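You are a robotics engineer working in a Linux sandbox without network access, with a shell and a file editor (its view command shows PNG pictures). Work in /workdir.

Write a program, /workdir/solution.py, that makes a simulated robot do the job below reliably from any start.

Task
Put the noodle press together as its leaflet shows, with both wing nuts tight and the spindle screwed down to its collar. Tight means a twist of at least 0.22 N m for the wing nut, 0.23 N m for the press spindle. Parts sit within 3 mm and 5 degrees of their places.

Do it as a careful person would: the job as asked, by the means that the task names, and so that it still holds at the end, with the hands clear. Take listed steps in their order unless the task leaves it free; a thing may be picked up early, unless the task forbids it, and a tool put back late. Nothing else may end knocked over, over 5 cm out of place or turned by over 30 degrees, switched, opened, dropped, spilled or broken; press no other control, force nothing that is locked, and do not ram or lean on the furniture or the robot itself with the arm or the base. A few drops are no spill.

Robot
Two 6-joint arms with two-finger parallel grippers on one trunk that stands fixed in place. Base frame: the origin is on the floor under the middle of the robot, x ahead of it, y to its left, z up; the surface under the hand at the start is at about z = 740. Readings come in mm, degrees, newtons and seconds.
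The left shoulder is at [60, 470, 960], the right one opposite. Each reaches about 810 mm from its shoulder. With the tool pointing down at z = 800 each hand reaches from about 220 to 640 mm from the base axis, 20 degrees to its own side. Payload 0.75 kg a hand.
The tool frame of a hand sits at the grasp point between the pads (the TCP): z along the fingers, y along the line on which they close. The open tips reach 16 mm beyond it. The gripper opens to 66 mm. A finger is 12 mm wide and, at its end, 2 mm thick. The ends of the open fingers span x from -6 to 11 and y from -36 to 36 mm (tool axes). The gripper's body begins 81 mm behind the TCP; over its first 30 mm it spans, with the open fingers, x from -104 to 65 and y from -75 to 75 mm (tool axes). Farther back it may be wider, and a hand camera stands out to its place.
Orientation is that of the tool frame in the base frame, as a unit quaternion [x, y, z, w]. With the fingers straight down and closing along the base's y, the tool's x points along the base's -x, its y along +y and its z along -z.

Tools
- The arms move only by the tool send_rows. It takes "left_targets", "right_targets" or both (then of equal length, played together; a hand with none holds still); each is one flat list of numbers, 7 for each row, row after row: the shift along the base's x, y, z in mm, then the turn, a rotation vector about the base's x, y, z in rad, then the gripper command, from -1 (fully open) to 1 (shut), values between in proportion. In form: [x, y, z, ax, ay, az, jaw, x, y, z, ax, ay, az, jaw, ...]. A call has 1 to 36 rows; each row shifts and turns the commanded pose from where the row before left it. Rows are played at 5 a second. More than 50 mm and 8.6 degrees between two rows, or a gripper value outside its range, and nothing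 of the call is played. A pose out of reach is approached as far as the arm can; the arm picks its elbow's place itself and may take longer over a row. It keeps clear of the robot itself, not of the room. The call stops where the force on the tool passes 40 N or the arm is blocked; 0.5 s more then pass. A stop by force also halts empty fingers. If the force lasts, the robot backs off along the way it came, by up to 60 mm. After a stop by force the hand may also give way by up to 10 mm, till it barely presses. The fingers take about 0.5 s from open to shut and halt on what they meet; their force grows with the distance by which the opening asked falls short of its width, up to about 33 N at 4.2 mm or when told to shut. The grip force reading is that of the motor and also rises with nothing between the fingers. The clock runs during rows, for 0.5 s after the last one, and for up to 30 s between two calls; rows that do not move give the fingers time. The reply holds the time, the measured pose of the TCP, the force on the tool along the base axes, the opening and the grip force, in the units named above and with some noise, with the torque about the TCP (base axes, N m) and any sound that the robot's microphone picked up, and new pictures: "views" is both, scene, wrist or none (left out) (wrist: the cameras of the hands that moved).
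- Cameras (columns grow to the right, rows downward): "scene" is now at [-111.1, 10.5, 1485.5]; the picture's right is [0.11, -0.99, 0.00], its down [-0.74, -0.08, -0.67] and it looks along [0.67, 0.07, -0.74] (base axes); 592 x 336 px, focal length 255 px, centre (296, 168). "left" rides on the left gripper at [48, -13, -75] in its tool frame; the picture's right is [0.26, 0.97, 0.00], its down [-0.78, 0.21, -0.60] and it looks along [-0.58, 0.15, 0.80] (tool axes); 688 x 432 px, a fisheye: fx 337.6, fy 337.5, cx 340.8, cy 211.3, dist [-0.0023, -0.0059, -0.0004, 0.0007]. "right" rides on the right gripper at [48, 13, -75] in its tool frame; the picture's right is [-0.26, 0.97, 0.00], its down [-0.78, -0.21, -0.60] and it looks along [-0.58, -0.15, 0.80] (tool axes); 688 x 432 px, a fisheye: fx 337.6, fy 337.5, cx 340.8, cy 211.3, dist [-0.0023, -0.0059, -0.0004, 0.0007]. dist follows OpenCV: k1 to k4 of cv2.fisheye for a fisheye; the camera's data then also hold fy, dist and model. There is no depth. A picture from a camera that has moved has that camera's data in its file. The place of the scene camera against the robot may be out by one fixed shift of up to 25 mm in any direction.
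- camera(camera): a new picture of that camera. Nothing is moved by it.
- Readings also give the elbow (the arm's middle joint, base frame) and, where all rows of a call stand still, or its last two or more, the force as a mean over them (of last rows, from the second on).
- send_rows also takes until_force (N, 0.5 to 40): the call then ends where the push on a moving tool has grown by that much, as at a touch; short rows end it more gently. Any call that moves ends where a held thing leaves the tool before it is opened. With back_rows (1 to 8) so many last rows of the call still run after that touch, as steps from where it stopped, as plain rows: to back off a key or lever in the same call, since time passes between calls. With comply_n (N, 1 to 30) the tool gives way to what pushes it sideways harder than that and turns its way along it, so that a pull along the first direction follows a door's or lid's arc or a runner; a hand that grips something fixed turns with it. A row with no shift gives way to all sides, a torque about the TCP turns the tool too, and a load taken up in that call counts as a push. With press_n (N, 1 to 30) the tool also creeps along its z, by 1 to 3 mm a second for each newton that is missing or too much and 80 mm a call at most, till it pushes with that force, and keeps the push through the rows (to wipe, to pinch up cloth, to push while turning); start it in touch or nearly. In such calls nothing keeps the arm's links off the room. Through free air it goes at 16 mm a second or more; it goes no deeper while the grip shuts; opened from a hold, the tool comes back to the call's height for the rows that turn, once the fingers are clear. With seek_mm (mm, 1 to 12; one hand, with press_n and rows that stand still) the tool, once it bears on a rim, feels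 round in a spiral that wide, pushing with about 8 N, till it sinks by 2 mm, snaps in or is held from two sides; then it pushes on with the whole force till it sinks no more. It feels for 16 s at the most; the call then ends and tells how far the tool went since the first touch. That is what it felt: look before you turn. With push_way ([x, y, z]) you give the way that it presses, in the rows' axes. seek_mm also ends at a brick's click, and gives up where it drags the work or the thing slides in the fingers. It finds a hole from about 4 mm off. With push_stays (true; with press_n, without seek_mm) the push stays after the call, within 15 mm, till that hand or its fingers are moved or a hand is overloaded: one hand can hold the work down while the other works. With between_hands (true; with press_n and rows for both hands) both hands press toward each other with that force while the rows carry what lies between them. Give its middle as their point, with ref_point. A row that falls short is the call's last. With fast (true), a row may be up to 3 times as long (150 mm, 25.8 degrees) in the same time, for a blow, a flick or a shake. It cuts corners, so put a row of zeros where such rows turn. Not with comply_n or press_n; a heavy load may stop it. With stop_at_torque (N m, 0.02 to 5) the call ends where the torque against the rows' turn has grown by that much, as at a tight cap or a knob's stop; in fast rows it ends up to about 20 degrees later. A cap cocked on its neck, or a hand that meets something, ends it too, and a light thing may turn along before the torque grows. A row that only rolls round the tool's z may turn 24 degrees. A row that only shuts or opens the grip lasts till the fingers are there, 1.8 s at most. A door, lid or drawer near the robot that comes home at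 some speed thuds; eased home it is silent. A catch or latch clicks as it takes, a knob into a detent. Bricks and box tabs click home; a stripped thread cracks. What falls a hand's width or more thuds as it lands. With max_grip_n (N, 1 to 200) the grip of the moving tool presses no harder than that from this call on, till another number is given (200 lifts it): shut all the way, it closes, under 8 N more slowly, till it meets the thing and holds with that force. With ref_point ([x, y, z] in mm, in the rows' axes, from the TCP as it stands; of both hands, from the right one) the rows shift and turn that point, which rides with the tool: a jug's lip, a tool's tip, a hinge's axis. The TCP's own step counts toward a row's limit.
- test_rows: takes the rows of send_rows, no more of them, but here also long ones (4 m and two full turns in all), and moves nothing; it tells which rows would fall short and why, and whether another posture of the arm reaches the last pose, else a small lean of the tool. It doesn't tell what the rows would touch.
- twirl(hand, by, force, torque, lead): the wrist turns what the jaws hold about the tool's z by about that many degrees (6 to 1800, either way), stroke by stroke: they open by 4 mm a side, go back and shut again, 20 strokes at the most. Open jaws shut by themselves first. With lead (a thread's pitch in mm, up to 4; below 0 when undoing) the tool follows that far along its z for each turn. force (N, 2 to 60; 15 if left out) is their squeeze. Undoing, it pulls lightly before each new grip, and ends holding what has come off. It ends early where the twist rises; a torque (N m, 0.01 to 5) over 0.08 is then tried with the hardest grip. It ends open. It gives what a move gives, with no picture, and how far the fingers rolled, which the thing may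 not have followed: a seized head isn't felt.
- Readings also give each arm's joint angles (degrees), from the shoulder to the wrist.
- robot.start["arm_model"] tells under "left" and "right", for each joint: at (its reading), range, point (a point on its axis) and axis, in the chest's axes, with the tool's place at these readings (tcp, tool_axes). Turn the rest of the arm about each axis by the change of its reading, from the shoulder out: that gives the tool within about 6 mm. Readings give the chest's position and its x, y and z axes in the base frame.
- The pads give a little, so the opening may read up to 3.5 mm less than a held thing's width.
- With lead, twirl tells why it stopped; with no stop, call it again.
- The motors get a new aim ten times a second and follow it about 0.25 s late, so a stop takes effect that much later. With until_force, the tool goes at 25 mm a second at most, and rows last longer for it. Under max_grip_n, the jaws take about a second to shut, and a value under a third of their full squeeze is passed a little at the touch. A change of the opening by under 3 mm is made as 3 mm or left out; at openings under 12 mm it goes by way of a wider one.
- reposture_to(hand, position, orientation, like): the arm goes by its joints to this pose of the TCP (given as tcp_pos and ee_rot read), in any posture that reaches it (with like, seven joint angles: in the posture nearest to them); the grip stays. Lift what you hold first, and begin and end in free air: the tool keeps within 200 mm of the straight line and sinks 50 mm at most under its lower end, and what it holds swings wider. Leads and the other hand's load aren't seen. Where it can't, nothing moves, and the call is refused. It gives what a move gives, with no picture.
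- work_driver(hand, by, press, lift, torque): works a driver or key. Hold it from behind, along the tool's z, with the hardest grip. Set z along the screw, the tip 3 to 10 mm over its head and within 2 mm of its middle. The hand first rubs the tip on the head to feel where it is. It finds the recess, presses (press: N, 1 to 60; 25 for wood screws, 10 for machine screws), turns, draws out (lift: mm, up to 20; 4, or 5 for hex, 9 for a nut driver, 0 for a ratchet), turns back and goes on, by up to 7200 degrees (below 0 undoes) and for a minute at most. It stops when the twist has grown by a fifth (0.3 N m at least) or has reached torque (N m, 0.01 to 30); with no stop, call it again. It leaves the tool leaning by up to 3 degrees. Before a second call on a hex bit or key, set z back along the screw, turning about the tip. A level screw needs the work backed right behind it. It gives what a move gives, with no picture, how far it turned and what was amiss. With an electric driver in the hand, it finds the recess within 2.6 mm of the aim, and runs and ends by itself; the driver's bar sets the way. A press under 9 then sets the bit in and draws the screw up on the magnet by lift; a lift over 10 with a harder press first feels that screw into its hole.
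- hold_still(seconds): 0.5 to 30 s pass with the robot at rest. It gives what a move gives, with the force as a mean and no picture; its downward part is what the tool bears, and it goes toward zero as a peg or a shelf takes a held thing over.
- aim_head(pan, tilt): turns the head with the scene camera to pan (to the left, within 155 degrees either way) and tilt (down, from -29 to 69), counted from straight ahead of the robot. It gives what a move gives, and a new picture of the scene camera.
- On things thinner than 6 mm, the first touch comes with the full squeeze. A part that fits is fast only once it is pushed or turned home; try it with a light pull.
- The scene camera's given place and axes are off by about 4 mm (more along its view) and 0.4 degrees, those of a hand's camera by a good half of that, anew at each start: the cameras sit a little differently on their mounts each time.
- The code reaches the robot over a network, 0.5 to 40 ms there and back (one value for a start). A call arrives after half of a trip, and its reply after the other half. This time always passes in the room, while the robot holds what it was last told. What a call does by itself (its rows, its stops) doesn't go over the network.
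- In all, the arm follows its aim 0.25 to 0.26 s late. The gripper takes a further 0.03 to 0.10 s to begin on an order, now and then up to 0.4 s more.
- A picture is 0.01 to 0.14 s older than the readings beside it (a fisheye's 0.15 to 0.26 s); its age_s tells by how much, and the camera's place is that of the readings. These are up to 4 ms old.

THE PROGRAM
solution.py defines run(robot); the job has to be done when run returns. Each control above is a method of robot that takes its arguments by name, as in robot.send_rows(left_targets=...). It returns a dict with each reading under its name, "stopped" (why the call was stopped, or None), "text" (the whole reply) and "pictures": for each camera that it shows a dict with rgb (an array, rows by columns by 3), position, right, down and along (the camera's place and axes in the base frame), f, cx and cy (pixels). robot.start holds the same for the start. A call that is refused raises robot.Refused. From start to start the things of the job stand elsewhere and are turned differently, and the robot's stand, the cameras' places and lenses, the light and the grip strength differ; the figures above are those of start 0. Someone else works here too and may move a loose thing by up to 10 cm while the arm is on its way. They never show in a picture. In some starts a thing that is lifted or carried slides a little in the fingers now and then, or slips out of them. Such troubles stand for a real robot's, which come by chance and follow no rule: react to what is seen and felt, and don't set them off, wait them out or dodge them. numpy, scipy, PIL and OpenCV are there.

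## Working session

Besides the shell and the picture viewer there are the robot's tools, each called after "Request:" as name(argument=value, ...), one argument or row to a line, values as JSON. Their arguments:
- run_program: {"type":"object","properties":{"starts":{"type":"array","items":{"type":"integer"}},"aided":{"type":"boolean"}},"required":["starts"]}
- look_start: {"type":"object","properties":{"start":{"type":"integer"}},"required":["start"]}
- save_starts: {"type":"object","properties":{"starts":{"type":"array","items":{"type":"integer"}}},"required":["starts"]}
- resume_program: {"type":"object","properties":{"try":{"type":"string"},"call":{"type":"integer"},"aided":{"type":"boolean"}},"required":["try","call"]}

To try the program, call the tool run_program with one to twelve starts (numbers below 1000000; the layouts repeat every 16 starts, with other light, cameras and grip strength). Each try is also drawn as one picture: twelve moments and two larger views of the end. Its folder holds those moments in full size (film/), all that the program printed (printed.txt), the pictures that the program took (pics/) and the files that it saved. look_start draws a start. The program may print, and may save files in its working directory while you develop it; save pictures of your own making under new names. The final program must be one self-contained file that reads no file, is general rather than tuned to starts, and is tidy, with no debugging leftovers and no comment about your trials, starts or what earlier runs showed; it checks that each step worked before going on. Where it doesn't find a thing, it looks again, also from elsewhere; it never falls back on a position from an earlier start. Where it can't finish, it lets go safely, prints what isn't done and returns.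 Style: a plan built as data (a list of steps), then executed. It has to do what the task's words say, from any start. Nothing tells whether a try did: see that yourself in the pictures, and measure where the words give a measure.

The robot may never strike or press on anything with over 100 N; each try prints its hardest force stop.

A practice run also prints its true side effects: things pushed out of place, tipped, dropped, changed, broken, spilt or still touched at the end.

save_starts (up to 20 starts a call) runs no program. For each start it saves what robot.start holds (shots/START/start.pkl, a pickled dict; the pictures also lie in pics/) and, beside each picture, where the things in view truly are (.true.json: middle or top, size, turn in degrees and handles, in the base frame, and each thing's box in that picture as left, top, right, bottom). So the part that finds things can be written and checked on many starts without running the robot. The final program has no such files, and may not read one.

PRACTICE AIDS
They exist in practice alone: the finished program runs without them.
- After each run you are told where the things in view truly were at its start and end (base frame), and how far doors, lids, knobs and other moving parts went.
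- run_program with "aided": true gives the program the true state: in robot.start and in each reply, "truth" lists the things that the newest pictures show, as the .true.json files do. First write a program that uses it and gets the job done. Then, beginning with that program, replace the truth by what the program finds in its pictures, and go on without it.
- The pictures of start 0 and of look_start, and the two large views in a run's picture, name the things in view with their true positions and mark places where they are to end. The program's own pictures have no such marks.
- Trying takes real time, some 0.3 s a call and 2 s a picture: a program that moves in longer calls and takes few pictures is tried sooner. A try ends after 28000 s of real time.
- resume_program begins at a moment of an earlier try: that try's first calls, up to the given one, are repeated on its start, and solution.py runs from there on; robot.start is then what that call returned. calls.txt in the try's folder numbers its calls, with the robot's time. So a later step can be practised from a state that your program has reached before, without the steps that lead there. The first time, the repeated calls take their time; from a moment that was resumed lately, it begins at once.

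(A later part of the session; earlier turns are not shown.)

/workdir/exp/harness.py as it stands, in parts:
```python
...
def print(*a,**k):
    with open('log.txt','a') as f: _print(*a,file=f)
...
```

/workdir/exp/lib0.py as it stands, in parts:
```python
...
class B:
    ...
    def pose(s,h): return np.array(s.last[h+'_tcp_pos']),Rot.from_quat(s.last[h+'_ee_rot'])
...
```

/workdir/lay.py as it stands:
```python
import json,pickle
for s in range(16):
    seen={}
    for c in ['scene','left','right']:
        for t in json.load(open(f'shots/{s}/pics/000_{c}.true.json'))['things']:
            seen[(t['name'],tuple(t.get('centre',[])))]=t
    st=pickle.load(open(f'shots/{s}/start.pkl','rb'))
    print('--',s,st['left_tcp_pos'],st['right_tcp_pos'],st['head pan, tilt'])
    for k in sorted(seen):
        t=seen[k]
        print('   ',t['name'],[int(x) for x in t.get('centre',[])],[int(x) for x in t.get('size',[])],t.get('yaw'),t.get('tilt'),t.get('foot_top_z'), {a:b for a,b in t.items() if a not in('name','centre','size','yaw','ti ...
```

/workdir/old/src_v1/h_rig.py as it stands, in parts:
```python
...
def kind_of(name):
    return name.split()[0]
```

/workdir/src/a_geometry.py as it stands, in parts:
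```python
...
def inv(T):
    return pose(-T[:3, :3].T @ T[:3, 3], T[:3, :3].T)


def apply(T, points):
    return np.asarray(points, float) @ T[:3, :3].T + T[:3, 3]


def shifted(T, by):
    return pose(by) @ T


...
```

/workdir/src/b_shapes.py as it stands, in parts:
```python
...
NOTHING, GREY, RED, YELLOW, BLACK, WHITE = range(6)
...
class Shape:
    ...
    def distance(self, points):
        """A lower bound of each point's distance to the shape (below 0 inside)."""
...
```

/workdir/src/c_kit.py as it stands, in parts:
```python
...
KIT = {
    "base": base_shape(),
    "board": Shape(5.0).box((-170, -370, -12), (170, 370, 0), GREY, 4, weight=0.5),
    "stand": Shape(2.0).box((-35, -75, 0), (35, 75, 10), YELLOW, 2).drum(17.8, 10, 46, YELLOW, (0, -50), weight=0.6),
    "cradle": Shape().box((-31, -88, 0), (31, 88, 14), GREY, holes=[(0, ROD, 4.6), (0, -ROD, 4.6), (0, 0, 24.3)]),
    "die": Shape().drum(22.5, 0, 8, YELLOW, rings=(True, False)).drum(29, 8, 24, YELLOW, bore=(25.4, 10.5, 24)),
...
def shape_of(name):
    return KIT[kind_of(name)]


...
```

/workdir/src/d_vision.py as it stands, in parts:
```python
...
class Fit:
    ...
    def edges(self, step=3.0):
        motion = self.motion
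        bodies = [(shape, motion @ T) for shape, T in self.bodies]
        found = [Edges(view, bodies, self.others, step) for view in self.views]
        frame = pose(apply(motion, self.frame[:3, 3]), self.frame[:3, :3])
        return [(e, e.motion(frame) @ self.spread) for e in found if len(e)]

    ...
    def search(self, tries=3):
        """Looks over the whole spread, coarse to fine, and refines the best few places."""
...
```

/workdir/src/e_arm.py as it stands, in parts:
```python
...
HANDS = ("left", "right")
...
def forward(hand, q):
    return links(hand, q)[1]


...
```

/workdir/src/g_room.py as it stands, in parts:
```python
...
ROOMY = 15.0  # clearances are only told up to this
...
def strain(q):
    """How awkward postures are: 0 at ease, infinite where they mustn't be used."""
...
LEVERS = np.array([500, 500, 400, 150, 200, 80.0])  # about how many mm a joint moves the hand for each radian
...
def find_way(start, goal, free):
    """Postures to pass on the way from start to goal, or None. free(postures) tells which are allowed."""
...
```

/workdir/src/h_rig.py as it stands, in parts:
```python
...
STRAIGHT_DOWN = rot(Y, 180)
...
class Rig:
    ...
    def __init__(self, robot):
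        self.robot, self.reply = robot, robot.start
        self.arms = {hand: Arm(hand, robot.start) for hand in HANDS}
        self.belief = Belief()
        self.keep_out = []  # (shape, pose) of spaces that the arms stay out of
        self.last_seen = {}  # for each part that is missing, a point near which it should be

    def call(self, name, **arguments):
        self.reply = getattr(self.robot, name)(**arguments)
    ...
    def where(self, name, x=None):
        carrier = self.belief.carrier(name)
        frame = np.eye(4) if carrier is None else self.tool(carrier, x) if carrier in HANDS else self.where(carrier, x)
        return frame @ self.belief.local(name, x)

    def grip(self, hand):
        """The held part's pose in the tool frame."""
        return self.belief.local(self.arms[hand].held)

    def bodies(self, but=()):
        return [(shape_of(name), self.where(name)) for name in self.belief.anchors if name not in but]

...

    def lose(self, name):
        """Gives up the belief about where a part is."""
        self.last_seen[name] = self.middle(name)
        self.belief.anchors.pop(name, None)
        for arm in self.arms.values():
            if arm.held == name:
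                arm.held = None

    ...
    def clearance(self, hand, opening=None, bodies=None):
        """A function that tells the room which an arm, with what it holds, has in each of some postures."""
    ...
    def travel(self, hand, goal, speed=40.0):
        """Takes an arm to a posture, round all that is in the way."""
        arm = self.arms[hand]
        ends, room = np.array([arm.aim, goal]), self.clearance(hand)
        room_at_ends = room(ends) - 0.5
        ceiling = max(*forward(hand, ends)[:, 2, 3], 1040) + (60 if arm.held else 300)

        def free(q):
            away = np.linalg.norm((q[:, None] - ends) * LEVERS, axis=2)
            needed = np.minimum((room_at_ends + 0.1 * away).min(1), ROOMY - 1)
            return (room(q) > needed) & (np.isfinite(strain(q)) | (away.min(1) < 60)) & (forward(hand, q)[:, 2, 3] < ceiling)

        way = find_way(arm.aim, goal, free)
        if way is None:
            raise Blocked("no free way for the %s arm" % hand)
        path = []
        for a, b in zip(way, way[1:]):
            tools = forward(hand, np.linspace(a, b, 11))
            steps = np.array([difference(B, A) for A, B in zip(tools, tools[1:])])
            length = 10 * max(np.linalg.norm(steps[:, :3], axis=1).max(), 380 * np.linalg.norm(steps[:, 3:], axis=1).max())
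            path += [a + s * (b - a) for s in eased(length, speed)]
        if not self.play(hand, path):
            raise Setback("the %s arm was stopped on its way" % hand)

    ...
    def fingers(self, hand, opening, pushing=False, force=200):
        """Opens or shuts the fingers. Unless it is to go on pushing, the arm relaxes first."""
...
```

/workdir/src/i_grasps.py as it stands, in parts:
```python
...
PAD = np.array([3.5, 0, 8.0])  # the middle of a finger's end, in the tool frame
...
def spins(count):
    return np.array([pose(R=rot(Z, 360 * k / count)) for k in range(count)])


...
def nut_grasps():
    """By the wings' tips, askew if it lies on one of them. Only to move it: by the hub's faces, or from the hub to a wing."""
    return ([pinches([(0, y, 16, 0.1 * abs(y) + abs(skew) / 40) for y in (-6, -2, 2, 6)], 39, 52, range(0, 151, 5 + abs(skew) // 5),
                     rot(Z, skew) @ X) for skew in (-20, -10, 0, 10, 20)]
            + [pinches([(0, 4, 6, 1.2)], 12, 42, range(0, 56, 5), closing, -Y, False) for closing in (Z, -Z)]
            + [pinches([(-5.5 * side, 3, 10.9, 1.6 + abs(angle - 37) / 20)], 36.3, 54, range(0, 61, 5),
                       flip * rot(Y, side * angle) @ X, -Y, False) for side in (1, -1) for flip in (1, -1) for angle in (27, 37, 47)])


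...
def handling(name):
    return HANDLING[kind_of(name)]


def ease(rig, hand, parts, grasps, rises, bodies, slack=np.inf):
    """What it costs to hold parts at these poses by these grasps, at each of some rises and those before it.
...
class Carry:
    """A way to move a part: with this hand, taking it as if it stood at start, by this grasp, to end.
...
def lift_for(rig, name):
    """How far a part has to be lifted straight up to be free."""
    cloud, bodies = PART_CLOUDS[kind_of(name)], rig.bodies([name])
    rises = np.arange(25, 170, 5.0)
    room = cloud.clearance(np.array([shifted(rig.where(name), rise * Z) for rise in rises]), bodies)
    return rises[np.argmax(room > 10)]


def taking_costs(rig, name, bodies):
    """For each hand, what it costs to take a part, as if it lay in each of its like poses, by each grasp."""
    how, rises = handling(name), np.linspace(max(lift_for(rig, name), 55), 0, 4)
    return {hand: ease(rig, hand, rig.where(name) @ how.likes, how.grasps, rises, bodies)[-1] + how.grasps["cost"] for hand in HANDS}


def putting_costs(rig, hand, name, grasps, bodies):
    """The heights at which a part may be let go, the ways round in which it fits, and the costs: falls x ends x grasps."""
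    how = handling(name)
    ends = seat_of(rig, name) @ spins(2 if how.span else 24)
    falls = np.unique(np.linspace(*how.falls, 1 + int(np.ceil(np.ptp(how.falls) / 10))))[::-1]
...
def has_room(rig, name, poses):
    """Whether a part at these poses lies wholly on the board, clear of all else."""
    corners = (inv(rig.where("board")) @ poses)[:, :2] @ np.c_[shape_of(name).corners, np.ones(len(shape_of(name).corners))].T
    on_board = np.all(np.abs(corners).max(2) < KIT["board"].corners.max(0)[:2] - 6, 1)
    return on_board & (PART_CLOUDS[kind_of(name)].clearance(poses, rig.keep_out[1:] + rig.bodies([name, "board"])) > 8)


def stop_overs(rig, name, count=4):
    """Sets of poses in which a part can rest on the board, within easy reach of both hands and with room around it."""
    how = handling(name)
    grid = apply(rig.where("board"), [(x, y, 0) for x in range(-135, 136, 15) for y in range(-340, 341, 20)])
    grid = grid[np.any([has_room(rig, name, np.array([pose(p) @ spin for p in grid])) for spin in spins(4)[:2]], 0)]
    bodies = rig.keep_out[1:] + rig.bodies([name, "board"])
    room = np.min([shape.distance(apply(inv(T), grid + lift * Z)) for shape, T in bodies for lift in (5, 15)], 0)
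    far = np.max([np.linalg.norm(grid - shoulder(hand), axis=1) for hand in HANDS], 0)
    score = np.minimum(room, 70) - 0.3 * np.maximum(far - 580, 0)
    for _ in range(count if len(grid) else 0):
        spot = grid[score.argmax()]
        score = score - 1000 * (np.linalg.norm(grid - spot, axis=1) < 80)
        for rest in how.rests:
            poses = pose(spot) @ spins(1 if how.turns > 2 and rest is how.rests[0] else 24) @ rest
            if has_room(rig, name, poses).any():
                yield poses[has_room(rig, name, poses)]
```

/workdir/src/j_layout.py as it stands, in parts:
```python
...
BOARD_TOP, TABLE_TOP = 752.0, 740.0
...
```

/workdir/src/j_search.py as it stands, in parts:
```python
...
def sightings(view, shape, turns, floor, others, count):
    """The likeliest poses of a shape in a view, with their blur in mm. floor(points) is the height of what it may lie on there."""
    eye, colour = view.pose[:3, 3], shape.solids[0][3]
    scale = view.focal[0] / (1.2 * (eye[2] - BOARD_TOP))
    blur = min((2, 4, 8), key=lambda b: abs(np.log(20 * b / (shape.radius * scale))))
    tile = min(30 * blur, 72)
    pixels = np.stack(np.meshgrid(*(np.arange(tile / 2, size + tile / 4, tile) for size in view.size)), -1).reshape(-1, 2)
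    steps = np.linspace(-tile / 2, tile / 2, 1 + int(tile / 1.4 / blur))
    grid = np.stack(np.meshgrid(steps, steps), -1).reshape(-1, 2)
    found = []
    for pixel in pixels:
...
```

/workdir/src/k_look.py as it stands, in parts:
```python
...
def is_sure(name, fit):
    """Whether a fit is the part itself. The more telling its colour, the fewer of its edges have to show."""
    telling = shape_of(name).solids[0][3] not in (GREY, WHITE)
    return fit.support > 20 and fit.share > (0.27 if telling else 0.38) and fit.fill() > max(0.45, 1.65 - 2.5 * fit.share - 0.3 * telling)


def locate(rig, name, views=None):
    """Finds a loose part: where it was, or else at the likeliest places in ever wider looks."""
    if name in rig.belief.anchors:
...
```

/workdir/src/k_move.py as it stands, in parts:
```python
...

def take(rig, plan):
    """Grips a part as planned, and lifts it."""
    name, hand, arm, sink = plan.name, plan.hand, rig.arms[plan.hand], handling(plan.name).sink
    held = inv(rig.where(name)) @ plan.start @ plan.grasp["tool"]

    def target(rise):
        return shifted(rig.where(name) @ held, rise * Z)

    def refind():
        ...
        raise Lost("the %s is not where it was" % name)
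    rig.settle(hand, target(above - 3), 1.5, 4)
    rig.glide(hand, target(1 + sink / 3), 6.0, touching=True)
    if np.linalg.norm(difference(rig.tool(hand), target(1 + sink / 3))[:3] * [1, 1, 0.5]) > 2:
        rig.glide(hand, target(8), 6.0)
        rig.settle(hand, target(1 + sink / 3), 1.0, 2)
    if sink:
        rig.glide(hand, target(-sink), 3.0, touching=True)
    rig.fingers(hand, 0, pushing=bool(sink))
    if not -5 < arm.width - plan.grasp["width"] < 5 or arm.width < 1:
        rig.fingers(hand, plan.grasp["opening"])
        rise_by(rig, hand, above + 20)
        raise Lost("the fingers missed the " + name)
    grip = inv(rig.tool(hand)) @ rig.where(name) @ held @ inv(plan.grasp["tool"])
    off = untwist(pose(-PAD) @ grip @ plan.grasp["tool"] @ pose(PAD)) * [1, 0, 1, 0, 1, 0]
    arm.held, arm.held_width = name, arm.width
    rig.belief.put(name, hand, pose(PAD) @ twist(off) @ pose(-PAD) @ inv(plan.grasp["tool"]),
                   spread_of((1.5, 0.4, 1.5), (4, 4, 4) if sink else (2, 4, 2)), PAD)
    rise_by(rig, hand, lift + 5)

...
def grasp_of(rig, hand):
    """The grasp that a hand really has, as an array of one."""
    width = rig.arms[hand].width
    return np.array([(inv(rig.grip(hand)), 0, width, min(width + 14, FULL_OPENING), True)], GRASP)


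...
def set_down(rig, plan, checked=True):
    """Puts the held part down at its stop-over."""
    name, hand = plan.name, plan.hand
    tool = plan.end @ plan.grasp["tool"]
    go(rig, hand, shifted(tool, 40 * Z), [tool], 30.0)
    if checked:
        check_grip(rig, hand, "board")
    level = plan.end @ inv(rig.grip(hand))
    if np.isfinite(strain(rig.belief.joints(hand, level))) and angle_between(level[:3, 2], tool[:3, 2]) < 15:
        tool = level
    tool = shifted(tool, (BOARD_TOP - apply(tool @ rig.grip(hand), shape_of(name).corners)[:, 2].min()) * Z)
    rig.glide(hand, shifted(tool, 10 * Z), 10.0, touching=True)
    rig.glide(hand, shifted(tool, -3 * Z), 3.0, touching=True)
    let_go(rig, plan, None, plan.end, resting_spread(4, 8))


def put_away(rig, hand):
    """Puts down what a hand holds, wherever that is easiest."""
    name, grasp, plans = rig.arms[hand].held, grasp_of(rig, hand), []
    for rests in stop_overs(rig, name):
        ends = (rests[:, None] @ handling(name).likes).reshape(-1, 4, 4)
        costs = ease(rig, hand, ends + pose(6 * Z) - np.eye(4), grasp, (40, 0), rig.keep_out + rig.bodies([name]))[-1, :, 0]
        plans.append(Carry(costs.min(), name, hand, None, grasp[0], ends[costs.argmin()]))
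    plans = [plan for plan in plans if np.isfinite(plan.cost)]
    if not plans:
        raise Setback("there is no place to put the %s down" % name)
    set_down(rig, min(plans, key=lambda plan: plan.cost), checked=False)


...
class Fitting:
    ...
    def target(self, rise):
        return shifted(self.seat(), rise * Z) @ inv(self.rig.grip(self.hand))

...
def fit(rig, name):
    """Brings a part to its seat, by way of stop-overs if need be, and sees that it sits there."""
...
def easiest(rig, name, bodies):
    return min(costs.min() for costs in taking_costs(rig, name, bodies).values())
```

```bash
cd /workdir && cat src/c_kit.py && sed -n 1,303p src/d_vision.py
```

```text
# ------------------------------------------------------------------- the kit
# Each thing's origin is the middle of its underside (the board's: of its top); long things lie along y.
ROD = 70.0  # how far the rods stand from the middle of the base


def base_shape():
    shape = Shape(2.0)
    shape.box((-60, -105, 0), (60, 105, 18.4), RED, 3.3)
    for y in (ROD, -ROD):
        shape.drum(10.8, 24.4, 75, RED, (0, y), rings=(False, True), weight=0.6)
        shape.ring((0, y), 18.4, 15.8, weight=0.6)
        shape.drum(3.8, 75, 210, GREY, (0, y), rings=(False, True))
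    return shape


def nut_shape():
    shape = Shape(0.7).drum(9, 0.5, 12.25, YELLOW, bore=(5.1, 0.5, 12.25))
    outline = np.array([(8.7, 3.6), (19.75, 9.5), (19.75, 22), (12, 22), (8.7, 15)])
    for side in (1, -1):
        faces = [np.c_[side * outline[:, 0], np.full(5, y), outline[:, 1]] for y in (2, -2)]
        shape.hull(np.vstack(faces), YELLOW)
        for face in faces:
            for a, b in zip(face, face[1:]):
                shape.line(a, b)
        for a, b in zip(faces[0][1:4], faces[1][1:4]):
            shape.line(a, b)
    return shape


KIT = {
    "base": base_shape(),
    "board": Shape(5.0).box((-170, -370, -12), (170, 370, 0), GREY, 4, weight=0.5),
    "stand": Shape(2.0).box((-35, -75, 0), (35, 75, 10), YELLOW, 2).drum(17.8, 10, 46, YELLOW, (0, -50), weight=0.6),
    "cradle": Shape().box((-31, -88, 0), (31, 88, 14), GREY, holes=[(0, ROD, 4.6), (0, -ROD, 4.6), (0, 0, 24.3)]),
    "die": Shape().drum(22.5, 0, 8, YELLOW, rings=(True, False)).drum(29, 8, 24, YELLOW, bore=(25.4, 10.5, 24)),
    "barrel": Shape().drum(24.4, 0, 75, GREY, bore=(21.4, 0, 75)),
    "piston": Shape().drum(20.5, 0, 56.25, WHITE).drum(19.75, 56.25, 58, WHITE, rings=(False, True), weight=0.5)
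                     .ring((0, 0), 58, 7.75, weight=0.5),
    "sleeve": Shape().drum(10.7, 0, 90, BLACK, bore=(5.1, 0, 90)),
    "bar": Shape().box((-16, -88, 0), (16, 88, 16), RED, holes=[(0, ROD, 4.5), (0, -ROD, 4.5), (0, 0, 6)]),
    "nut": nut_shape(),
    "spindle": Shape().box((-8, -34, 64.5), (8, 34, 82), YELLOW, 5).drum(8.7, 36, 43, GREY).drum(5.8, 0, 64.5, GREY, rings=(True, False)),
}


def kind_of(name):
    return name.split()[0]


def shape_of(name):
    return KIT[kind_of(name)]


def finger_shape(side):
    """A finger, with the inner edge of its tip in the plane y = 0 of the tool frame."""
    shape, mirror = Shape(0.5), np.array([1, side, 1])
    tip = np.array([(-1.34, 0, 16.3), (8.35, 0, 16.4), (8.35, 2.3, 16.4), (-1.34, 2.3, 16.3)]) * mirror
    knuckle = np.array([(-21.5, 5.6, -39), (19.7, 5.6, -39), (19.7, 25.6, -39), (-21.5, 22, -39)]) * mirror
    shape.hull(np.vstack([tip, knuckle]), BLACK)
    shape.hull(np.array([(x, y, z) for x in (-22, 25) for y, z in ((4, -39), (30, -39), (0, -81), (35, -81))]) * mirror, BLACK)
    shape.line(tip[0], tip[1], margin=1.5)
    for corner, share in ((0, 0.83), (2, 0.48)):
        shape.line(tip[corner], tip[corner] + share * (knuckle[corner] - tip[corner]), margin=1.5)
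    return shape


FINGERS = {side: finger_shape(side) for side in (1, -1)}


def palm_shape():
    """The gripper's body in the tool frame: rail, motor, the tall block on its back, and the camera."""
    shape = Shape(4.0)
    for low, high in (((-28, -75, -115), (25, 75, -81)), ((-30, -32, -220), (28, 32, -115)),
                      ((-60, -15, -135), (-28, 15, -108)), ((25, -21, -100), (62, 21, -70))):
        shape.box(low, high, BLACK)
    shape.hull(np.array([(x, y, z) for x, z in ((-104, -86), (-55, -108), (-55, -135), (-104, -135)) for y in (-23, 23)]), BLACK)
    return shape


def block(low, high):
    return Shape(20.0).box(low, high, BLACK)


PALM = palm_shape()
LINK = block((-28, -28, -20), (28, 28, 300))


# -------------------------------------------------------------------- vision
def ramp(x, low, high):
    return np.clip((x - low) / (high - low), 0, 1)


def sample(image, uv):
    """The image's values at an array of (column, row) places."""
    flat = np.ascontiguousarray(uv.reshape(-1, uv.shape[-2], 2), np.float32)
    values = cv2.remap(image, flat, None, cv2.INTER_LINEAR, borderMode=cv2.BORDER_REPLICATE)
    return values.reshape(uv.shape[:-1] + image.shape[2:])


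def edge_field(rgb):
    """Edge strength (0 to 1) times the cosine and sine of twice the edge's angle."""
    gx, gy = (cv2.Sobel(rgb, cv2.CV_32F, *order, scale=1 / 8) for order in ((1, 0), (0, 1)))
    xx, yy, xy = (gx * gx).mean(2), (gy * gy).mean(2), (gx * gy).mean(2)
    field = cv2.GaussianBlur(np.dstack([xx - yy, 2 * xy]), (0, 0), 0.8)
    return field / (cv2.GaussianBlur(xx + yy, (0, 0), 0.8)[..., None] + 25)


class View:
    """A picture, its lens, and the pose of its camera."""

    def __init__(self, picture):
        self.rgb = cv2.GaussianBlur(np.asarray(picture["rgb"], np.float32), (0, 0), 0.6)
        self.size = np.array(self.rgb.shape[1::-1])
        self.focal = np.array([picture["f"], picture.get("fy", picture["f"])], float)
        self.middle = np.array([picture["cx"], picture["cy"]], float)
        self.dist = picture["dist"] if picture.get("model") == "fisheye" else None
        axes = np.array([picture["right"], picture["down"], picture["along"]]).T
        self.pose = pose(picture["position"], Rotation.from_matrix(axes).as_matrix())
        self.blockers = []  # (shape, pose, margin) of robot parts in the picture
        self._cache = {}

    def _bend(self, theta):
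        t = theta * theta
        return 1 + t * (self.dist[0] + t * (self.dist[1] + t * (self.dist[2] + t * self.dist[3])))

    def project(self, points):
        p = (points - self.pose[:3, 3]) @ self.pose[:3, :3]
        if self.dist is None:
            return p[..., :2] / np.maximum(p[..., 2:], 1e-3) * self.focal + self.middle
        r = np.hypot(p[..., 0], p[..., 1]) + 1e-9
        theta = np.arctan2(r, p[..., 2])
        return p[..., :2] * (theta * self._bend(np.minimum(theta, 1.4)) / r)[..., None] * self.focal + self.middle

    def rays(self, uv):
        xy = (uv - self.middle) / self.focal
        if self.dist is None:
            return unit(np.c_[xy, np.ones(len(xy))]) @ self.pose[:3, :3].T
        theta = bent = np.linalg.norm(xy, axis=1)
        for _ in range(3):
            theta = bent / self._bend(theta)
        return np.c_[unit(xy) * np.sin(theta)[:, None], np.cos(theta)] @ self.pose[:3, :3].T

    def inside(self, uv, border=4):
        ok = np.all((uv > border) & (uv < self.size - 1 - border), -1)
        return ok if self.dist is None else ok & (np.linalg.norm(uv - self.middle, axis=-1) < 1.02 * self.focal[0] - border)

    def likeness(self):
        """For each pixel and each colour of the kit, how well they agree (0 to 1)."""
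        if "likeness" not in self._cache:
            coarse = self.rgb[::4, ::4].reshape(-1, 3)
            level = coarse.mean(1)
            plain = coarse[(level > 60) & (level < 225) & (np.ptp(coarse, axis=1) < 0.25 * level)]
            cast = np.median(plain / plain.mean(1, keepdims=True), 0) if len(plain) > 200 else np.ones(3)
            bright = max(np.percentile(level, 60), 120)
            r, g, b = cv2.split(cv2.GaussianBlur(self.rgb, (0, 0), 0.7) / cast.astype(np.float32))
            level = np.maximum(r, g) + 20
            red = ramp((r - np.maximum(g, b)) / level, 0.15, 0.3) * ramp((g - b) / (np.abs(r - b) + 1), 0.45, 0.3)
            yellow = ramp((np.minimum(r, g) - b) / level, 0.12, 0.25) * (1 - red)
            grey = 1 - np.maximum(red, yellow)
            black = ramp(np.maximum(r, g) / bright, 0.92, 0.55)
            white = grey * ramp(np.minimum(r, b), 70, 150)
            self._cache["likeness"] = np.dstack([np.ones_like(r), grey, red, yellow, black, white]).astype(np.float32)
        return self._cache["likeness"]

    def patches(self, colour, blur):
        """How much of a colour there is round each pixel."""
        if (colour, blur) not in self._cache:
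            self._cache[colour, blur] = cv2.GaussianBlur(self.likeness()[..., colour], (0, 0), blur)
        return self._cache[colour, blur]

    def fields(self, blur):
        """Blurred maps for the coarse search: edge direction, and the slopes of redness and yellowness."""
        if blur not in self._cache:
            if "edges" not in self._cache:
                self._cache["edges"] = edge_field(self.rgb)
            edges = cv2.GaussianBlur(self._cache["edges"], (0, 0), blur) * np.float32(0.7 * np.hypot(blur, 1.5))
            edges /= np.maximum(np.linalg.norm(edges, axis=2, keepdims=True), 1)
            maps = [edges]
            for colour in (RED, YELLOW):
                soft = cv2.GaussianBlur(self.likeness()[..., colour], (0, 0), blur) * np.float32(2.5 * blur / 8)
                maps.append(np.dstack([cv2.Sobel(soft, cv2.CV_32F, 1, 0), cv2.Sobel(soft, cv2.CV_32F, 0, 1)]))
            self._cache[blur] = maps
        return self._cache[blur]

    def cast(self, bodies, rays):
        """Distance to, and colour of, the first of the (shape, pose) bodies along each ray."""
        depth, colour = np.full(len(rays), np.inf), np.zeros(len(rays), int)
        for shape, T, *margin in bodies:
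            t, c = shape.cast(apply(inv(T), self.pose[:3, 3]), rays @ T[:3, :3], *margin)
            colour, depth = np.where(t < depth, c, colour), np.minimum(t, depth)
        return depth, colour


class Edges:
    """The edges of some bodies that a view should show."""

    def __init__(self, view, bodies, others=(), step=3.0):
        self.view = view
        eye = view.pose[:3, 3]
        rows = []
        for shape, T in bodies:
            s = shape.edges_from(apply(inv(T), eye))
            rows.append(np.c_[apply(T, s[:, :3]), s[:, 3:6] @ T[:3, :3].T, s[:, [6, 14]]])
        s = np.vstack(rows)
        uv = view.project(s[:, :3])
        along = (view.project(s[:, :3] + 0.1 * s[:, 3:6]) - uv) * 10
        pixels = np.minimum(np.linalg.norm(along, axis=1) * s[:, 6], step) * view.inside(uv)
        keep = np.flatnonzero(np.diff(np.floor(np.cumsum(pixels) / step + 1e-6), prepend=0) > 0)
        s, uv, normal = s[keep], uv[keep], unit(along[keep])[:, ::-1] * (1, -1)
        solid = [*bodies, *others]
        depth = np.linalg.norm(s[:, :3] - eye, axis=1)
        seen = view.cast(solid + view.blockers, unit(s[:, :3] - eye))[0] > depth - 0.3
        s, self.uv, self.normal = s[seen], uv[seen], normal[seen]
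        self.points, self.weight = s[:, :3], s[:, 7]
        beside = np.vstack([self.uv - 2 * self.normal, self.uv + 2 * self.normal])
        self.sides = view.cast(solid, view.rays(beside))[1].reshape(2, -1)

    def __len__(self):
        return len(self.points)

    def motion(self, frame):
        """Pixels that each sample moves for a small twist of the bodies in that frame (n x 2 x 6)."""
        axes = frame[:3, :3].T
        moves = [np.broadcast_to(a, self.points.shape) for a in axes]
        moves += [np.cross(a, self.points - frame[:3, 3]) for a in axes]
        steps = np.array([0.01] * 3 + [1e-4] * 3)[:, None, None]
        return ((self.view.project(self.points + np.array(moves) * steps) - self.uv) / steps).transpose(1, 2, 0)

    def coarse_scores(self, shifts, blur):
        """How well the edges match for each of many sets of pixel shifts (m x n x 2)."""
        edges, *slopes = self.view.fields(blur)
        uv = self.uv + shifts
        nx, ny = self.normal.T
        score = np.sum(sample(edges, uv) * np.c_[nx * nx - ny * ny, 2 * nx * ny].astype(np.float32), 2) @ self.weight
        for colour, slope in zip((RED, YELLOW), slopes):
            rise = (self.sides[1] == colour) * 1.0 - (self.sides[0] == colour)
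            k = np.flatnonzero(rise)
            if len(k):
                score += 1.5 * np.sum(sample(slope, uv[:, k]) * self.normal[k], 2) @ (rise * self.weight)[k]
        return score

    def match(self, reach):
        """For each sample, the offset along its normal to the likeliest edge, and that edge's quality (0 to 1)."""
        n = int(np.ceil(reach)) + 3
        offsets = np.arange(-n, n + 1)
        line = self.uv[:, None] + offsets[None, :, None] * self.normal[:, None]
        sideways = self.normal[:, None, ::-1] * (1.5, -1.5)
        left, middle, right = (sample(self.view.rgb, line + k * sideways) for k in (-1, 0, 1))
        colours = (left + middle + right) / 3
        across = np.sqrt(np.mean(np.gradient(colours, axis=1) ** 2, 2))
        along = np.sqrt(np.mean((right - left) ** 2, 2)) / 3
        quality = across ** 2 / (across ** 2 + 12 + 3 * along ** 2)
        rows, columns = np.arange(len(self))[:, None], np.arange(len(offsets))
        pixel = np.clip(np.rint(line), 0, self.view.size - 1).astype(int)
        likeness = self.view.likeness()[pixel[..., 1], pixel[..., 0]]
        for side, shift in ((0, -2), (1, 2)):
            there, mine, other = np.clip(columns + shift, 0, 2 * n), self.sides[side][:, None], self.sides[1 - side][:, None]
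            agrees = likeness[rows, there, mine]
            outline = (mine != other) & ((other == RED) | (other == YELLOW))
            quality *= (0.25 + 0.75 * agrees) * (1 - 0.6 * outline * likeness[rows, there, other])
        peak = np.zeros(across.shape, bool)
        peak[:, 1:-1] = (across[:, 1:-1] >= across[:, :-2]) & (across[:, 1:-1] > across[:, 2:])
        best = np.argmax(quality * peak * across ** 0.15 * np.exp(-0.5 * (offsets / reach) ** 2), 1).clip(1, 2 * n - 1)
        rows = rows[:, 0]
        a, b, c = across[rows, best - 1], across[rows, best], across[rows, best + 1]
        offset = offsets[best] + np.clip(0.5 * (a - c) / np.minimum(a - 2 * b + c, -1e-6), -0.5, 0.5)
        return offset, (quality * peak)[rows, best]


class Fit:
    """Bodies, moved together so that their edges lie on those of one or more views.

    The motion is twist(spread @ z) in the given frame, with z standard normal beforehand.
    """
    PIXEL_NOISE = 1.5  # well over a sample's own scatter: neighbours share their errors

    def __init__(self, views, bodies, frame, spread, others=(), z=None):
        self.views, self.bodies, self.frame, self.spread, self.others = views, bodies, frame, spread, others
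        self.z = np.zeros(spread.shape[1]) if z is None else z
        self.information = np.zeros((len(self.z),) * 2)
        self.support = self.expected = 0.0

    @property
    def motion(self):
        return self.frame @ twist(self.spread @ self.z) @ inv(self.frame)

    @property
    def pose(self):
        return self.motion @ self.bodies[0][1]

    @property
    def share(self):
        """The share of the expected edges that were found."""
        return self.support / (self.expected + 5)

    def fill(self):
        """How much of the first body is in sight and has its colour, in the view that shows it best."""
        shape, shares = self.bodies[0][0], []
        points = apply(self.pose, np.random.default_rng(0).uniform(shape.corners.min(0), shape.corners.max(0), (400, 3)))
        for view in self.views:
            uv, rays = view.project(points), unit(points - view.pose[:3, 3])
            depth, colour = view.cast([(shape, self.pose)], rays)
            shown = view.inside(uv) & (depth < view.cast([*self.others, *view.blockers], rays)[0])
            column, row = np.rint(uv[shown]).astype(int).T
            shares.append(view.likeness()[row, column, colour[shown]].sum() / (np.isfinite(depth).sum() + 1))
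        return max(shares)

    def edges(self, step=3.0):
        motion = self.motion
        bodies = [(shape, motion @ T) for shape, T in self.bodies]
        found = [Edges(view, bodies, self.others, step) for view in self.views]
        frame = pose(apply(motion, self.frame[:3, 3]), self.frame[:3, :3])
        return [(e, e.motion(frame) @ self.spread) for e in found if len(e)]

    def refine(self, reaches=(4, 2.5, 1.5)):
        for reach in reaches:
            found = self.edges()
            if not found:
                break
            slope = np.vstack([np.einsum("nk,nkj->nj", e.normal, J) for e, J in found])
            offset, quality = np.hstack([e.match(reach) for e, _ in found])
            weight = np.hstack([e.weight for e, _ in found])
            change = np.zeros(len(self.z))
            for scale in reach * np.array([1, 0.7, 0.5, 0.4, 0.4]):
                miss = offset - slope @ change
                w = weight * quality / (1 + (miss / scale) ** 2) ** 2 / self.PIXEL_NOISE ** 2
                self.information = slope.T @ (w[:, None] * slope)
                change = np.linalg.solve(self.information + np.eye(len(change)), slope.T @ (w * offset) - self.z)
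            self.z = self.z + change
            good = quality * np.exp(-0.5 * (offset - slope @ change) ** 2)
            self.support, self.expected = good @ weight, weight.sum()
        return self

    def search(self, tries=3):
        """Looks over the whole spread, coarse to fine, and refines the best few places."""
        found = self.edges()
        if not found:
            return self
        count = sum(len(e) for e, _ in found)
        found = self.edges(3.0 * max(1, count / 220)) or found
        slope = np.vstack([np.einsum("nk,nkj->nj", e.normal, J) for e, J in found])
        metric = slope.T @ slope / len(slope)
        pixels = np.sqrt(np.trace(metric))
        if pixels < 2:
            return self.refine()
        blurs = [b for b in (8, 4, 2) if b <= max(2, pixels / 2.5)]
        random = np.random.default_rng(0)

        def scores(dz, blur):
            total = sum(e.coarse_scores(np.tensordot(dz, J, (1, 2)), blur) for e, J in found)
            return total / len(slope) - 0.004 * np.sum((self.z + dz) ** 2, 1)

        def distinct(dz, score, apart, most):
            chosen = []
            for _ in range(most):
                chosen.append(dz[np.argmax(score)])
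                gap = dz - chosen[-1]
                score = np.where(np.sum(gap @ metric * gap, 1) < apart ** 2, -np.inf, score)
                if not np.isfinite(score.max()):
                    break
            return chosen

        dz = 1.3 * random.standard_normal((2000, len(self.z)))
        dz[0] = 0
        seeds = distinct(dz, scores(dz, blurs[0]), 1.2 * blurs[0], tries + 3)
        for blur in blurs:
            local = np.linalg.cholesky(np.linalg.inv(np.eye(len(self.z)) + 2 * metric / blur ** 2))
            best = []
            for seed in seeds:
                for width in (1.2, 0.6):
                    dz = seed + width * random.standard_normal((120, len(self.z))) @ local.T
                    score = scores(dz, blur)
                    seed = dz[np.argsort(score)[-8:]].mean(0)
                best.append((seed, score.max()))
            seeds = distinct(np.array([b[0] for b in best]), np.array([b[1] for b in best]), blur, len(best))
        fits = [Fit(self.views, self.bodies, self.frame, self.spread, self.others, self.z + seed).refine()
                for seed in seeds[:tries]]
        return max(fits, key=lambda f: f.support - 0.3 * f.expected - 0.5 * f.z @ f.z)

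    def covariance(self):
        """Of the twist in the frame."""
        return self.spread @ np.linalg.inv(self.information + np.eye(len(self.z))) @ self.spread.T


def spread_of(mm, degrees):
    """A spread with these standard deviations along and about the three axes."""
    sizes = np.r_[np.broadcast_to(mm, 3), np.radians(np.broadcast_to(degrees, 3))]
    return np.diag(sizes)[:, sizes > 0]
```

```bash
cd /workdir && python3 lay.py | cut -c1-330 | head -40; ls runs | tail -20; df -h /workdir | tail -1
```

```text
-- 0 [381.9, 338.3, 1033.4] [340.0, -92.1, 1008.2] [6.2, 47.9]
    cradle plate [319, 354, 759] [176, 62, 14] -107.0 0 [752.0, 766.0] 
    cross bar [432, 290, 760] [176, 32, 16] -90.0 0 [752.0, 768.0] 
    drying stand [527, -215, 775] [150, 70, 46] -90.0 0 [752.0, 798.0] 
    noodle die [558, 207, 764] [58, 58, 24] 111.0 0 [752.0, 776.0] 
    noodle press board [457, 40, 746] [740, 340, 12] -90.0 0 [740.0, 752.0] 
    piston [487, 434, 769] [41, 41, 58] 5.0 0 [740.0, 798.0] 
    press barrel [493, 360, 789] [49, 49, 75] -16.0 0 [752.0, 827.0] 
    press base [457, 40, 857] [210, 120, 210] -90.0 0 [752.0, 962.0] 
    press spindle [527, -265, 803] [68, 22, 82] 0.0 0 [762.0, 844.0] 
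    spacer sleeve [527, -207, 807] [21, 22, 90] -90.0 0 [762.0, 852.0] 
    spacer sleeve [527, -157, 807] [21, 22, 90] -90.0 0 [762.0, 852.0] 
    staff t-shirt [624, 573, 784] [] None None None 
    wing nut [341, -124, 761] [40, 18, 22] 100.0 90 [752.0, 770.0] 
-- 1 [327.7, 443.1, 1032.7] [285.8, 17.2, 970.8] [16.3, 47.2]
    cradle plate [242, 340, 759] [176, 62, 14] -90.0 0 [752.0, 766.0] 
    cross bar [332, 340, 760] [176, 32, 16] -90.0 0 [752.0, 768.0] 
    drying stand [427, -165, 775] [150, 70, 46] -90.0 0 [752.0, 798.0] 
    noodle die [419, 301, 764] [58, 58, 24] 91.0 0 [752.0, 776.0] 
    noodle press board [357, 90, 746] [740, 340, 12] -90.0 0 [740.0, 752.0] 
    noodle press leaflet [653, 194, 873] [420, 193, 265] -88.0 0 [740.0, 1005.0] 
    piston [467, 412, 781] [41, 41, 58] 126.0 0 [752.0, 810.0] 
    press barrel [331, 516, 765] [49, 49, 75] -6.0 90 [734.0, 795.0] 
    press base [357, 90, 857] [210, 120, 210] -90.0 0 [752.0, 962.0] 
    press spindle [427, -215, 803] [68, 22, 82] 0.0 0 [762.0, 844.0] 
    spacer sleeve [427, -157, 807] [21, 22, 90] -90.0 0 [762.0, 852.0] 
    spacer sleeve [427, -107, 807] [21, 22, 90] -90.0 0 [762.0, 852.0] 
    staff t-shirt [524, 623, 784] [] None None None 
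    wing nut [240, -21, 761] [40, 18, 22] 90.0 90 [752.0, 770.0] 
    wing nut [329, -55, 761] [40, 18, 22] 121.0 90 [752.0, 770.0] 
-- 2 [429.9, 363.0, 1032.6] [346.4, -58.5, 1029.5] [5.5, 53.6]
    cradle plate [342, 290, 759] [176, 62, 14] -90.0 0 [752.0, 766.0] 
    cross bar [432, 290, 760] [176, 32, 16] -90.0 0 [752.0, 768.0] 
    drying stand [527, -215, 775] [150, 70, 46] -90.0 0 [752.0, 798.0] 
    noodle die [578, 184, 764] [58, 58, 24] 144.0 0 [752.0, 776.0] 
    noodle press board [457, 40, 746] [740, 340, 12] -90.0 0 [740.0, 752.0] 
    piston [512, 365, 781] [41, 41, 58] -90.0 0 [752.0, 810.0] 
    press barrel [572, 295, 789] [49, 49, 75] -90.0 0 [752.0, 827.0] 
    press base [457, 40, 857] [210, 120, 210] -90.0 0 [752.0, 962.0] 
    press spindle [527, -265, 803] [68, 22, 82] 0.0 0 [762.0, 844.0] 
029_start9
030_start9
031_start9
032_start9
033_start13
033_start14
034_start10
034_start11
034_start13
034_start14
035_start13
036_start13
037_start1
037_start11
037_start13
037_start14
037_start15
037_start2
037_start3
037_start5
/dev/vda        252G  2.4G   79G   3% /
```

```bash
cd /workdir && for s in runs/037_start* runs/034_start*; do python3 - $s <<'E'
import sys,re
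L=open(sys.argv[1]+'/log.txt').read().split('\n')
out=[]
for i,l in enumerate(L):
    if l.strip().startswith('lay nut'):
        m=re.search(r'err\[(.*?)\]',l)
        e=max(abs(float(x)) for x in m.group(1).split()) if m else 999
        h=L[i-1] if 'hunt' in L[i-1] else ''
        mm=re.search(r'(-?\d+)/(0\.\d+)',h)
        if e>12: out.append('BAD '+l.strip()[:90]+' || '+h.strip()[:70])
        elif mm: out.append('ok '+mm.group(0))
print(sys.argv[1],' '.join(o[3:] for o in out if o.startswith('ok')))
for o in out:
    if o.startswith('BAD'): print('   ',o)
E
done
```

```text
runs/037_start1 14/0.37 4/0.31 27/0.40 26/0.49 20/0.39 79/0.53 64/0.52
    BAD lay nut left at[ 401 -111  763] t82 err[87.  19.1 -0.5] y60 t0 dz0.0 || hunt nut left 10/0.40[ 383 -113  761] -8/0.24[ 385 -185  757] (5s)
    BAD lay nut left at[ 403 -222  768] t89 err[ -75.2 -234.1    5.5] y134 t0 dz0.0 || hunt nut left 18/0.53[ 405 -242  754] 3/0.31[ 385 -193  777] (5s)
runs/037_start11 35/0.42 59/0.51 67/0.50 63/0.50 71/0.52
runs/037_start13 13/0.38 9/0.36 68/0.53 75/0.54 71/0.51 75/0.52 61/0.48
runs/037_start14 19/0.39 11/0.35 64/0.52 75/0.53 53/0.46 78/0.54 75/0.53
runs/037_start15 23/0.45 11/0.35 73/0.52 66/0.51 46/0.47 56/0.58 101/0.59 59/0.48
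    BAD lay nut right at[ 453 -273  762] t89 err[-209.3  148.8   13.8] y-172 t90 dz0.0 || hunt nut right 40/0.58[ 440 -273  756] -30/0.16[ 465 -300  775] (4s)
    BAD lay nut right at[ 453 -273  759] t89 err[-208.7  149.5   11.3] y-172 t90 dz0.0 || hunt nut right 28/0.53[ 440 -273  756] -0/0.26[ 500 -265  770] (4s)
    BAD lay nut right at[ 453 -272  759] t89 err[ 167.1 -169.2   -4.1] y14 t0 dz0.0 || hunt nut right 43/0.60[ 440 -273  756] -12/0.21[ 453 -292  759] (4s)
runs/037_start2 13/0.38 5/0.32 59/0.50 41/0.44 36/0.41 25/0.38 47/0.46 38/0.41 48/0.45 26/0.38 50/0.45
runs/037_start3 11/0.34 64/0.59 47/0.52 56/0.49 38/0.41
    BAD lay nut left at[ 471 -200  772] t82 err[ 202.4 -226.8    9.1] y60 t0 dz0.0 || hunt nut left 10/0.55[ 438 -230  761] -5/0.26[ 475 -186  768] (4s)
    BAD lay nut left at[ 495 -201  770] t91 err[ 221.6 -230.3    7.3] y145 t0 dz0.0 || hunt nut left 5/0.32[ 498 -187  770] -7/0.10[ 440 -245  760] (4s)
runs/037_start5 27/0.41 13/0.37 43/0.45
runs/034_start10 8/0.34 67/0.52 53/0.59 97/0.63 85/0.58
runs/034_start11 36/0.43
    BAD lay nut right at[ 516 -230  771] t89 err[  88.9 -185.    10.1] y176 t90 dz0.0 || hunt nut right 11/0.51[ 519 -237  771] 8/0.45[ 520 -237  765] (5s)
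runs/034_start13 12/0.38 7/0.34 85/0.61 101/0.65 73/0.53 87/0.58
runs/034_start14 16/0.36 13/0.36
```

View /workdir/start0/pics/000_scene.png

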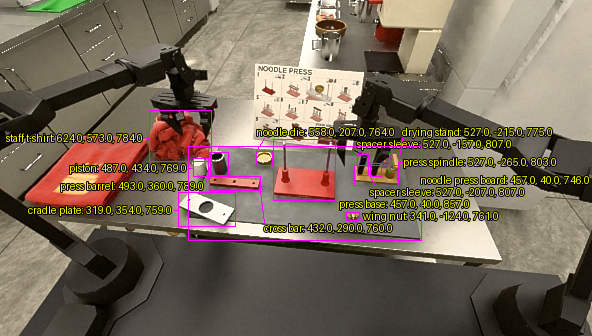

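```bash
cd /workdir && cp -r src old/src_ctx9 && python3 - <<'E'
import re
def sub(f,a,b,n=1):
    s=open(f).read(); assert s.count(a)>=1,(f,a); assert n!=1 or s.count(a)==1,(f,a,s.count(a)); open(f,'w').write(s.replace(a,b))
# 1 nut grasps
sub('src/i_grasps.py','for skew in (-20, -10, 0, 10, 20)]','for skew in (-10, 0, 10)]')
sub('src/i_grasps.py','''    how, rises = handling(name), np.linspace(max(lift_for(rig, name), 55), 0, 4)
    return {hand: ease(rig, hand, rig.where(name) @ how.likes, how.grasps, rises, bodies)[-1] + how.grasps["cost"] for hand in HANDS}
''','''    how, rises = handling(name), np.linspace(max(lift_for(rig, name), 55), 0, 4)
    parts = rig.where(name) @ how.likes
    costs = {hand: ease(rig, hand, parts, how.grasps, rises, bodies)[-1] + how.grasps["cost"] for hand in HANDS}
    for hand, missed in rig.misses:
        unlike = (parts[:, None] @ how.grasps["tool"] - missed) / [0.5, 0.5, 0.5, 30]
        costs[hand] += np.exp(-np.sum(unlike ** 2, (2, 3)))
    return costs
''')
sub('src/h_rig.py','''        self.last_seen = {}  # for each part that is missing, a point near which it should be
''','''        self.last_seen = {}  # for each part that is missing, a point near which it should be
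        self.misses = []  # (hand, tool pose) of the grasps that failed
''')
sub('src/k_move.py','''    rig.fingers(hand, 0, pushing=bool(sink))
    if not -5 < arm.width - plan.grasp["width"] < 5 or arm.width < 1:
        rig.fingers(hand, plan.grasp["opening"])
''','''    if not shut_on(rig, plan):
        rig.misses.append((hand, target(0)))
        rig.fingers(hand, plan.grasp["opening"])
''')
sub('src/k_move.py','''def take(rig, plan):''','''def shut_on(rig, plan):
    """Shuts the fingers. True if they hold the part as planned.

    A nut is held lightly, and by its wings only if they lie square between the pads: else it would shoot out.
    """
    arm, width = rig.arms[plan.hand], plan.grasp["width"]
    if kind_of(plan.name) != "nut":
        rig.fingers(plan.hand, 0)
    else:
        rig.fingers(plan.hand, 0, pushing=True, force=6)
        if plan.grasp["fits"] and arm.width < width - 0.5:
            return False
        rig.fingers(plan.hand, 0, pushing=True, force=12)
    return max(width - 5, 1) < arm.width < width + 5


def take(rig, plan):''')
# 2 carry over the board
sub('src/h_rig.py','''        """Takes an arm to a posture, round all that is in the way."""
        arm = self.arms[hand]
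        ends, room = np.array([arm.aim, goal]), self.clearance(hand)
        room_at_ends = room(ends) - 0.5
        ceiling = max(*forward(hand, ends)[:, 2, 3], 1040) + (60 if arm.held else 300)

        def free(q):
            away = np.linalg.norm((q[:, None] - ends) * LEVERS, axis=2)
            needed = np.minimum((room_at_ends + 0.1 * away).min(1), ROOMY - 1)
            return (room(q) > needed) & (np.isfinite(strain(q)) | (away.min(1) < 60)) & (forward(hand, q)[:, 2, 3] < ceiling)

        way = find_way(arm.aim, goal, free)
''','''        """Takes an arm to a posture, round all that is in the way. If it can be, a load stays low and over the board."""
        arm = self.arms[hand]
        ends, room = np.array([arm.aim, goal]), self.clearance(hand)
        room_at_ends, places = room(ends) - 0.5, forward(hand, ends)[:, :3, 3]

        def free(q):
            away = np.linalg.norm((q[:, None] - ends) * LEVERS, axis=2)
            needed = np.minimum((room_at_ends + 0.1 * away).min(1), ROOMY - 1)
            return (room(q) > needed) & (np.isfinite(strain(q)) | (away.min(1) < 60))

        def safe(q):
            points = forward(hand, q)[:, :3, 3]
            low = points[:, 2] < max(*places[:, 2], 1040) + 60
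            return free(q) & low & (self.inland(points) > min(*self.inland(places) - 15, 70))

        way = arm.held and find_way(arm.aim, goal, safe) or find_way(arm.aim, goal, free)
''')
sub('src/h_rig.py','''    def lose(self, name):''','''    def inland(self, points):
        """How far points are inside the board's edges."""
        return np.min(KIT["board"].corners.max(0)[:2] - np.abs(apply(inv(self.where("board")), points)[:, :2]), 1)

    def lose(self, name):''')
sub('src/i_grasps.py','''    corners = (inv(rig.where("board")) @ poses)[:, :2] @ np.c_[shape_of(name).corners, np.ones(len(shape_of(name).corners))].T
    on_board = np.all(np.abs(corners).max(2) < KIT["board"].corners.max(0)[:2] - 6, 1)
''','''    on_board = np.array([rig.inland(apply(T, shape_of(name).corners)).min() > 6 for T in poses])
''')
sub('src/i_grasps.py','''    score = np.minimum(room, 70) - 0.3 * np.maximum(far - 580, 0)
''','''    score = np.minimum(room, 70) - 0.3 * np.maximum(far - 580, 0) + 0.3 * np.minimum(rig.inland(grid), 80)
''')
# 3 false nuts
sub('src/k_look.py','''    """Whether a fit is the part itself. The more telling its colour, the fewer of its edges have to show."""
    telling = shape_of(name).solids[0][3] not in (GREY, WHITE)
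    return fit.support > 20 and''','''    """Whether a fit is the part itself. The more telling its colour, the fewer of its edges have to show."""
    shape = shape_of(name)
    telling = shape.colour not in (GREY, WHITE)
    gaps = [body.distance(apply(inv(T) @ fit.pose, shape.corners)).min() for body, T in fit.others if body.colour == shape.colour]
    if kind_of(name) == "nut" and min(gaps, default=np.inf) < 3 and (fit.support < 100 or min(gaps) < -5):
        return False  # a corner of something else that is yellow
    return fit.support > 20 and''')
sub('src/j_search.py','view.pose[:3, 3], shape.solids[0][3]','view.pose[:3, 3], shape.colour')
# 4 put away
sub('src/k_move.py','''    name, grasp, plans = rig.arms[hand].held, grasp_of(rig, hand), []
    for rests in stop_overs(rig, name):
        ends = (rests[:, None] @ handling(name).likes).reshape(-1, 4, 4)
        costs = ease(rig, hand, ends + pose(6 * Z) - np.eye(4), grasp, (40, 0), rig.keep_out + rig.bodies([name]))[-1, :, 0]
        plans.append(Carry(costs.min(), name, hand, None, grasp[0], ends[costs.argmin()]))
''','''    name, grasp, plans = rig.arms[hand].held, grasp_of(rig, hand), []
    lowest = max(apply(rig.grip(hand), shape_of(name).corners)[:, 2].max(), 17)
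    for rests in stop_overs(rig, name):
        steady = (rests[:, None] @ handling(name).likes).reshape(-1, 4, 4)
        hanging = pose(np.r_[apply(rests[0], shape_of(name).centre)[:2], BOARD_TOP + lowest], STRAIGHT_DOWN) @ spins(12) @ rig.grip(hand)
        for ends, extra in ((steady, 0), (hanging, 4)):
            costs = ease(rig, hand, pose(6 * Z) @ ends, grasp, (40, 0), rig.keep_out + rig.bodies([name]))[-1, :, 0]
            plans.append(Carry(costs.min() + extra, name, hand, None, grasp[0], ends[costs.argmin()]))
''')
sub('src/k_move.py','''    """Puts down what a hand holds, wherever that is easiest."""''','''    """Puts down what a hand holds, wherever that is easiest: so that it rests steadily, or else as it hangs."""''')
sub('src/k_move.py','''    tool = shifted(tool, (BOARD_TOP - apply(tool @ rig.grip(hand), shape_of(name).corners)[:, 2].min()) * Z)
''','''    tips = [(PAD[0], side * rig.arms[hand].width / 2, 16) for side in (1, -1)]
    tool = shifted(tool, (BOARD_TOP - apply(tool, np.vstack([apply(rig.grip(hand), shape_of(name).corners), tips]))[:, 2].min()) * Z)
''')
E
grep -n "solids\[0\]" src/*.py; sed -n 1,60p src/b_shapes.py
```

```text
src/j_search.py:87:    points = apply(T, shape.samples[shape.samples[:, 7] == 0, :3] if shape.solids[0][0] == "drum" else shape.corners)


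# -------------------------------------------------------------------- shapes
NOTHING, GREY, RED, YELLOW, BLACK, WHITE = range(6)
SKIN = 0.15  # solids are this much smaller than their edges, so that an edge doesn't hide itself


def cylinder_span(o, d, centre, radius, z0, z1):
    """Where rays o + t d enter and leave a cylinder along z."""
    ox, oy = o[0] - centre[0], o[1] - centre[1]
    a = d[:, 0] ** 2 + d[:, 1] ** 2 + 1e-12
    b = (ox * d[:, 0] + oy * d[:, 1]) / a
    square = b * b - (ox * ox + oy * oy - radius * radius) / a
    half = np.sqrt(np.maximum(square, 0))
    dz = np.where(np.abs(d[:, 2]) < 1e-9, 1e-9, d[:, 2])
    ta, tb = (z0 - o[2]) / dz, (z1 - o[2]) / dz
    enter = np.maximum(-b - half, np.minimum(ta, tb))
    leave = np.minimum(-b + half, np.maximum(ta, tb))
    return enter, np.where(square > 0, leave, -np.inf)


def planes_span(o, d, normals, offsets):
    """Where rays o + t d enter and leave the convex solid normals . p <= offsets."""
    speed = d @ normals.T
    speed = np.where(np.abs(speed) < 1e-9, 1e-9, speed)
    t = (offsets - normals @ o) / speed
    return np.where(speed < 0, t, -np.inf).max(1), np.where(speed > 0, t, np.inf).min(1)


class Shape:
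    """A rigid thing: edge samples to match in pictures, and solids for hiding and for collisions."""

    def __init__(self, spacing=1.0):
        self.spacing = spacing
        self.samples = np.zeros((0, 15))  # point, tangent, length, radius, two face normals, weight
        self.solids = []
        self.corners = np.zeros((0, 3))

    def _add(self, points, tangents, length, radius=0, faces=(0,) * 6, weight=1.0):
        block = np.zeros((len(points), 15))
        block[:, :3], block[:, 3:6], block[:, 6], block[:, 7] = points, tangents, length, radius
        block[:, 8:14], block[:, 14] = faces, weight
        self.samples = np.vstack([self.samples, block])

    def line(self, a, b, radius=0, faces=(0,) * 6, margin=0.6, **how):
        """A straight edge or, with a radius, the two outlines of a rod."""
        a, b = np.array(a, float), np.array(b, float)
        length = np.linalg.norm(b - a)
        n = max(2, int(length / self.spacing))
        points = a + np.linspace(margin, length - margin, n)[:, None] * unit(b - a)
        for side in ([1, -1] if radius else [0]):
            self._add(points, unit(b - a), length / n, side * radius, faces, **how)

    def ring(self, centre, z, radius, **how):
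        n = max(24, int(2 * np.pi * radius / min(self.spacing, 1.0)))
        c, s = np.cos(np.arange(n) * 2 * np.pi / n), np.sin(np.arange(n) * 2 * np.pi / n)
        self._add(np.c_[centre[0] + radius * c, centre[1] + radius * s, np.full(n, z)],
                  np.c_[-s, c, 0 * c], 2 * np.pi * radius / n, **how)
        return self
```

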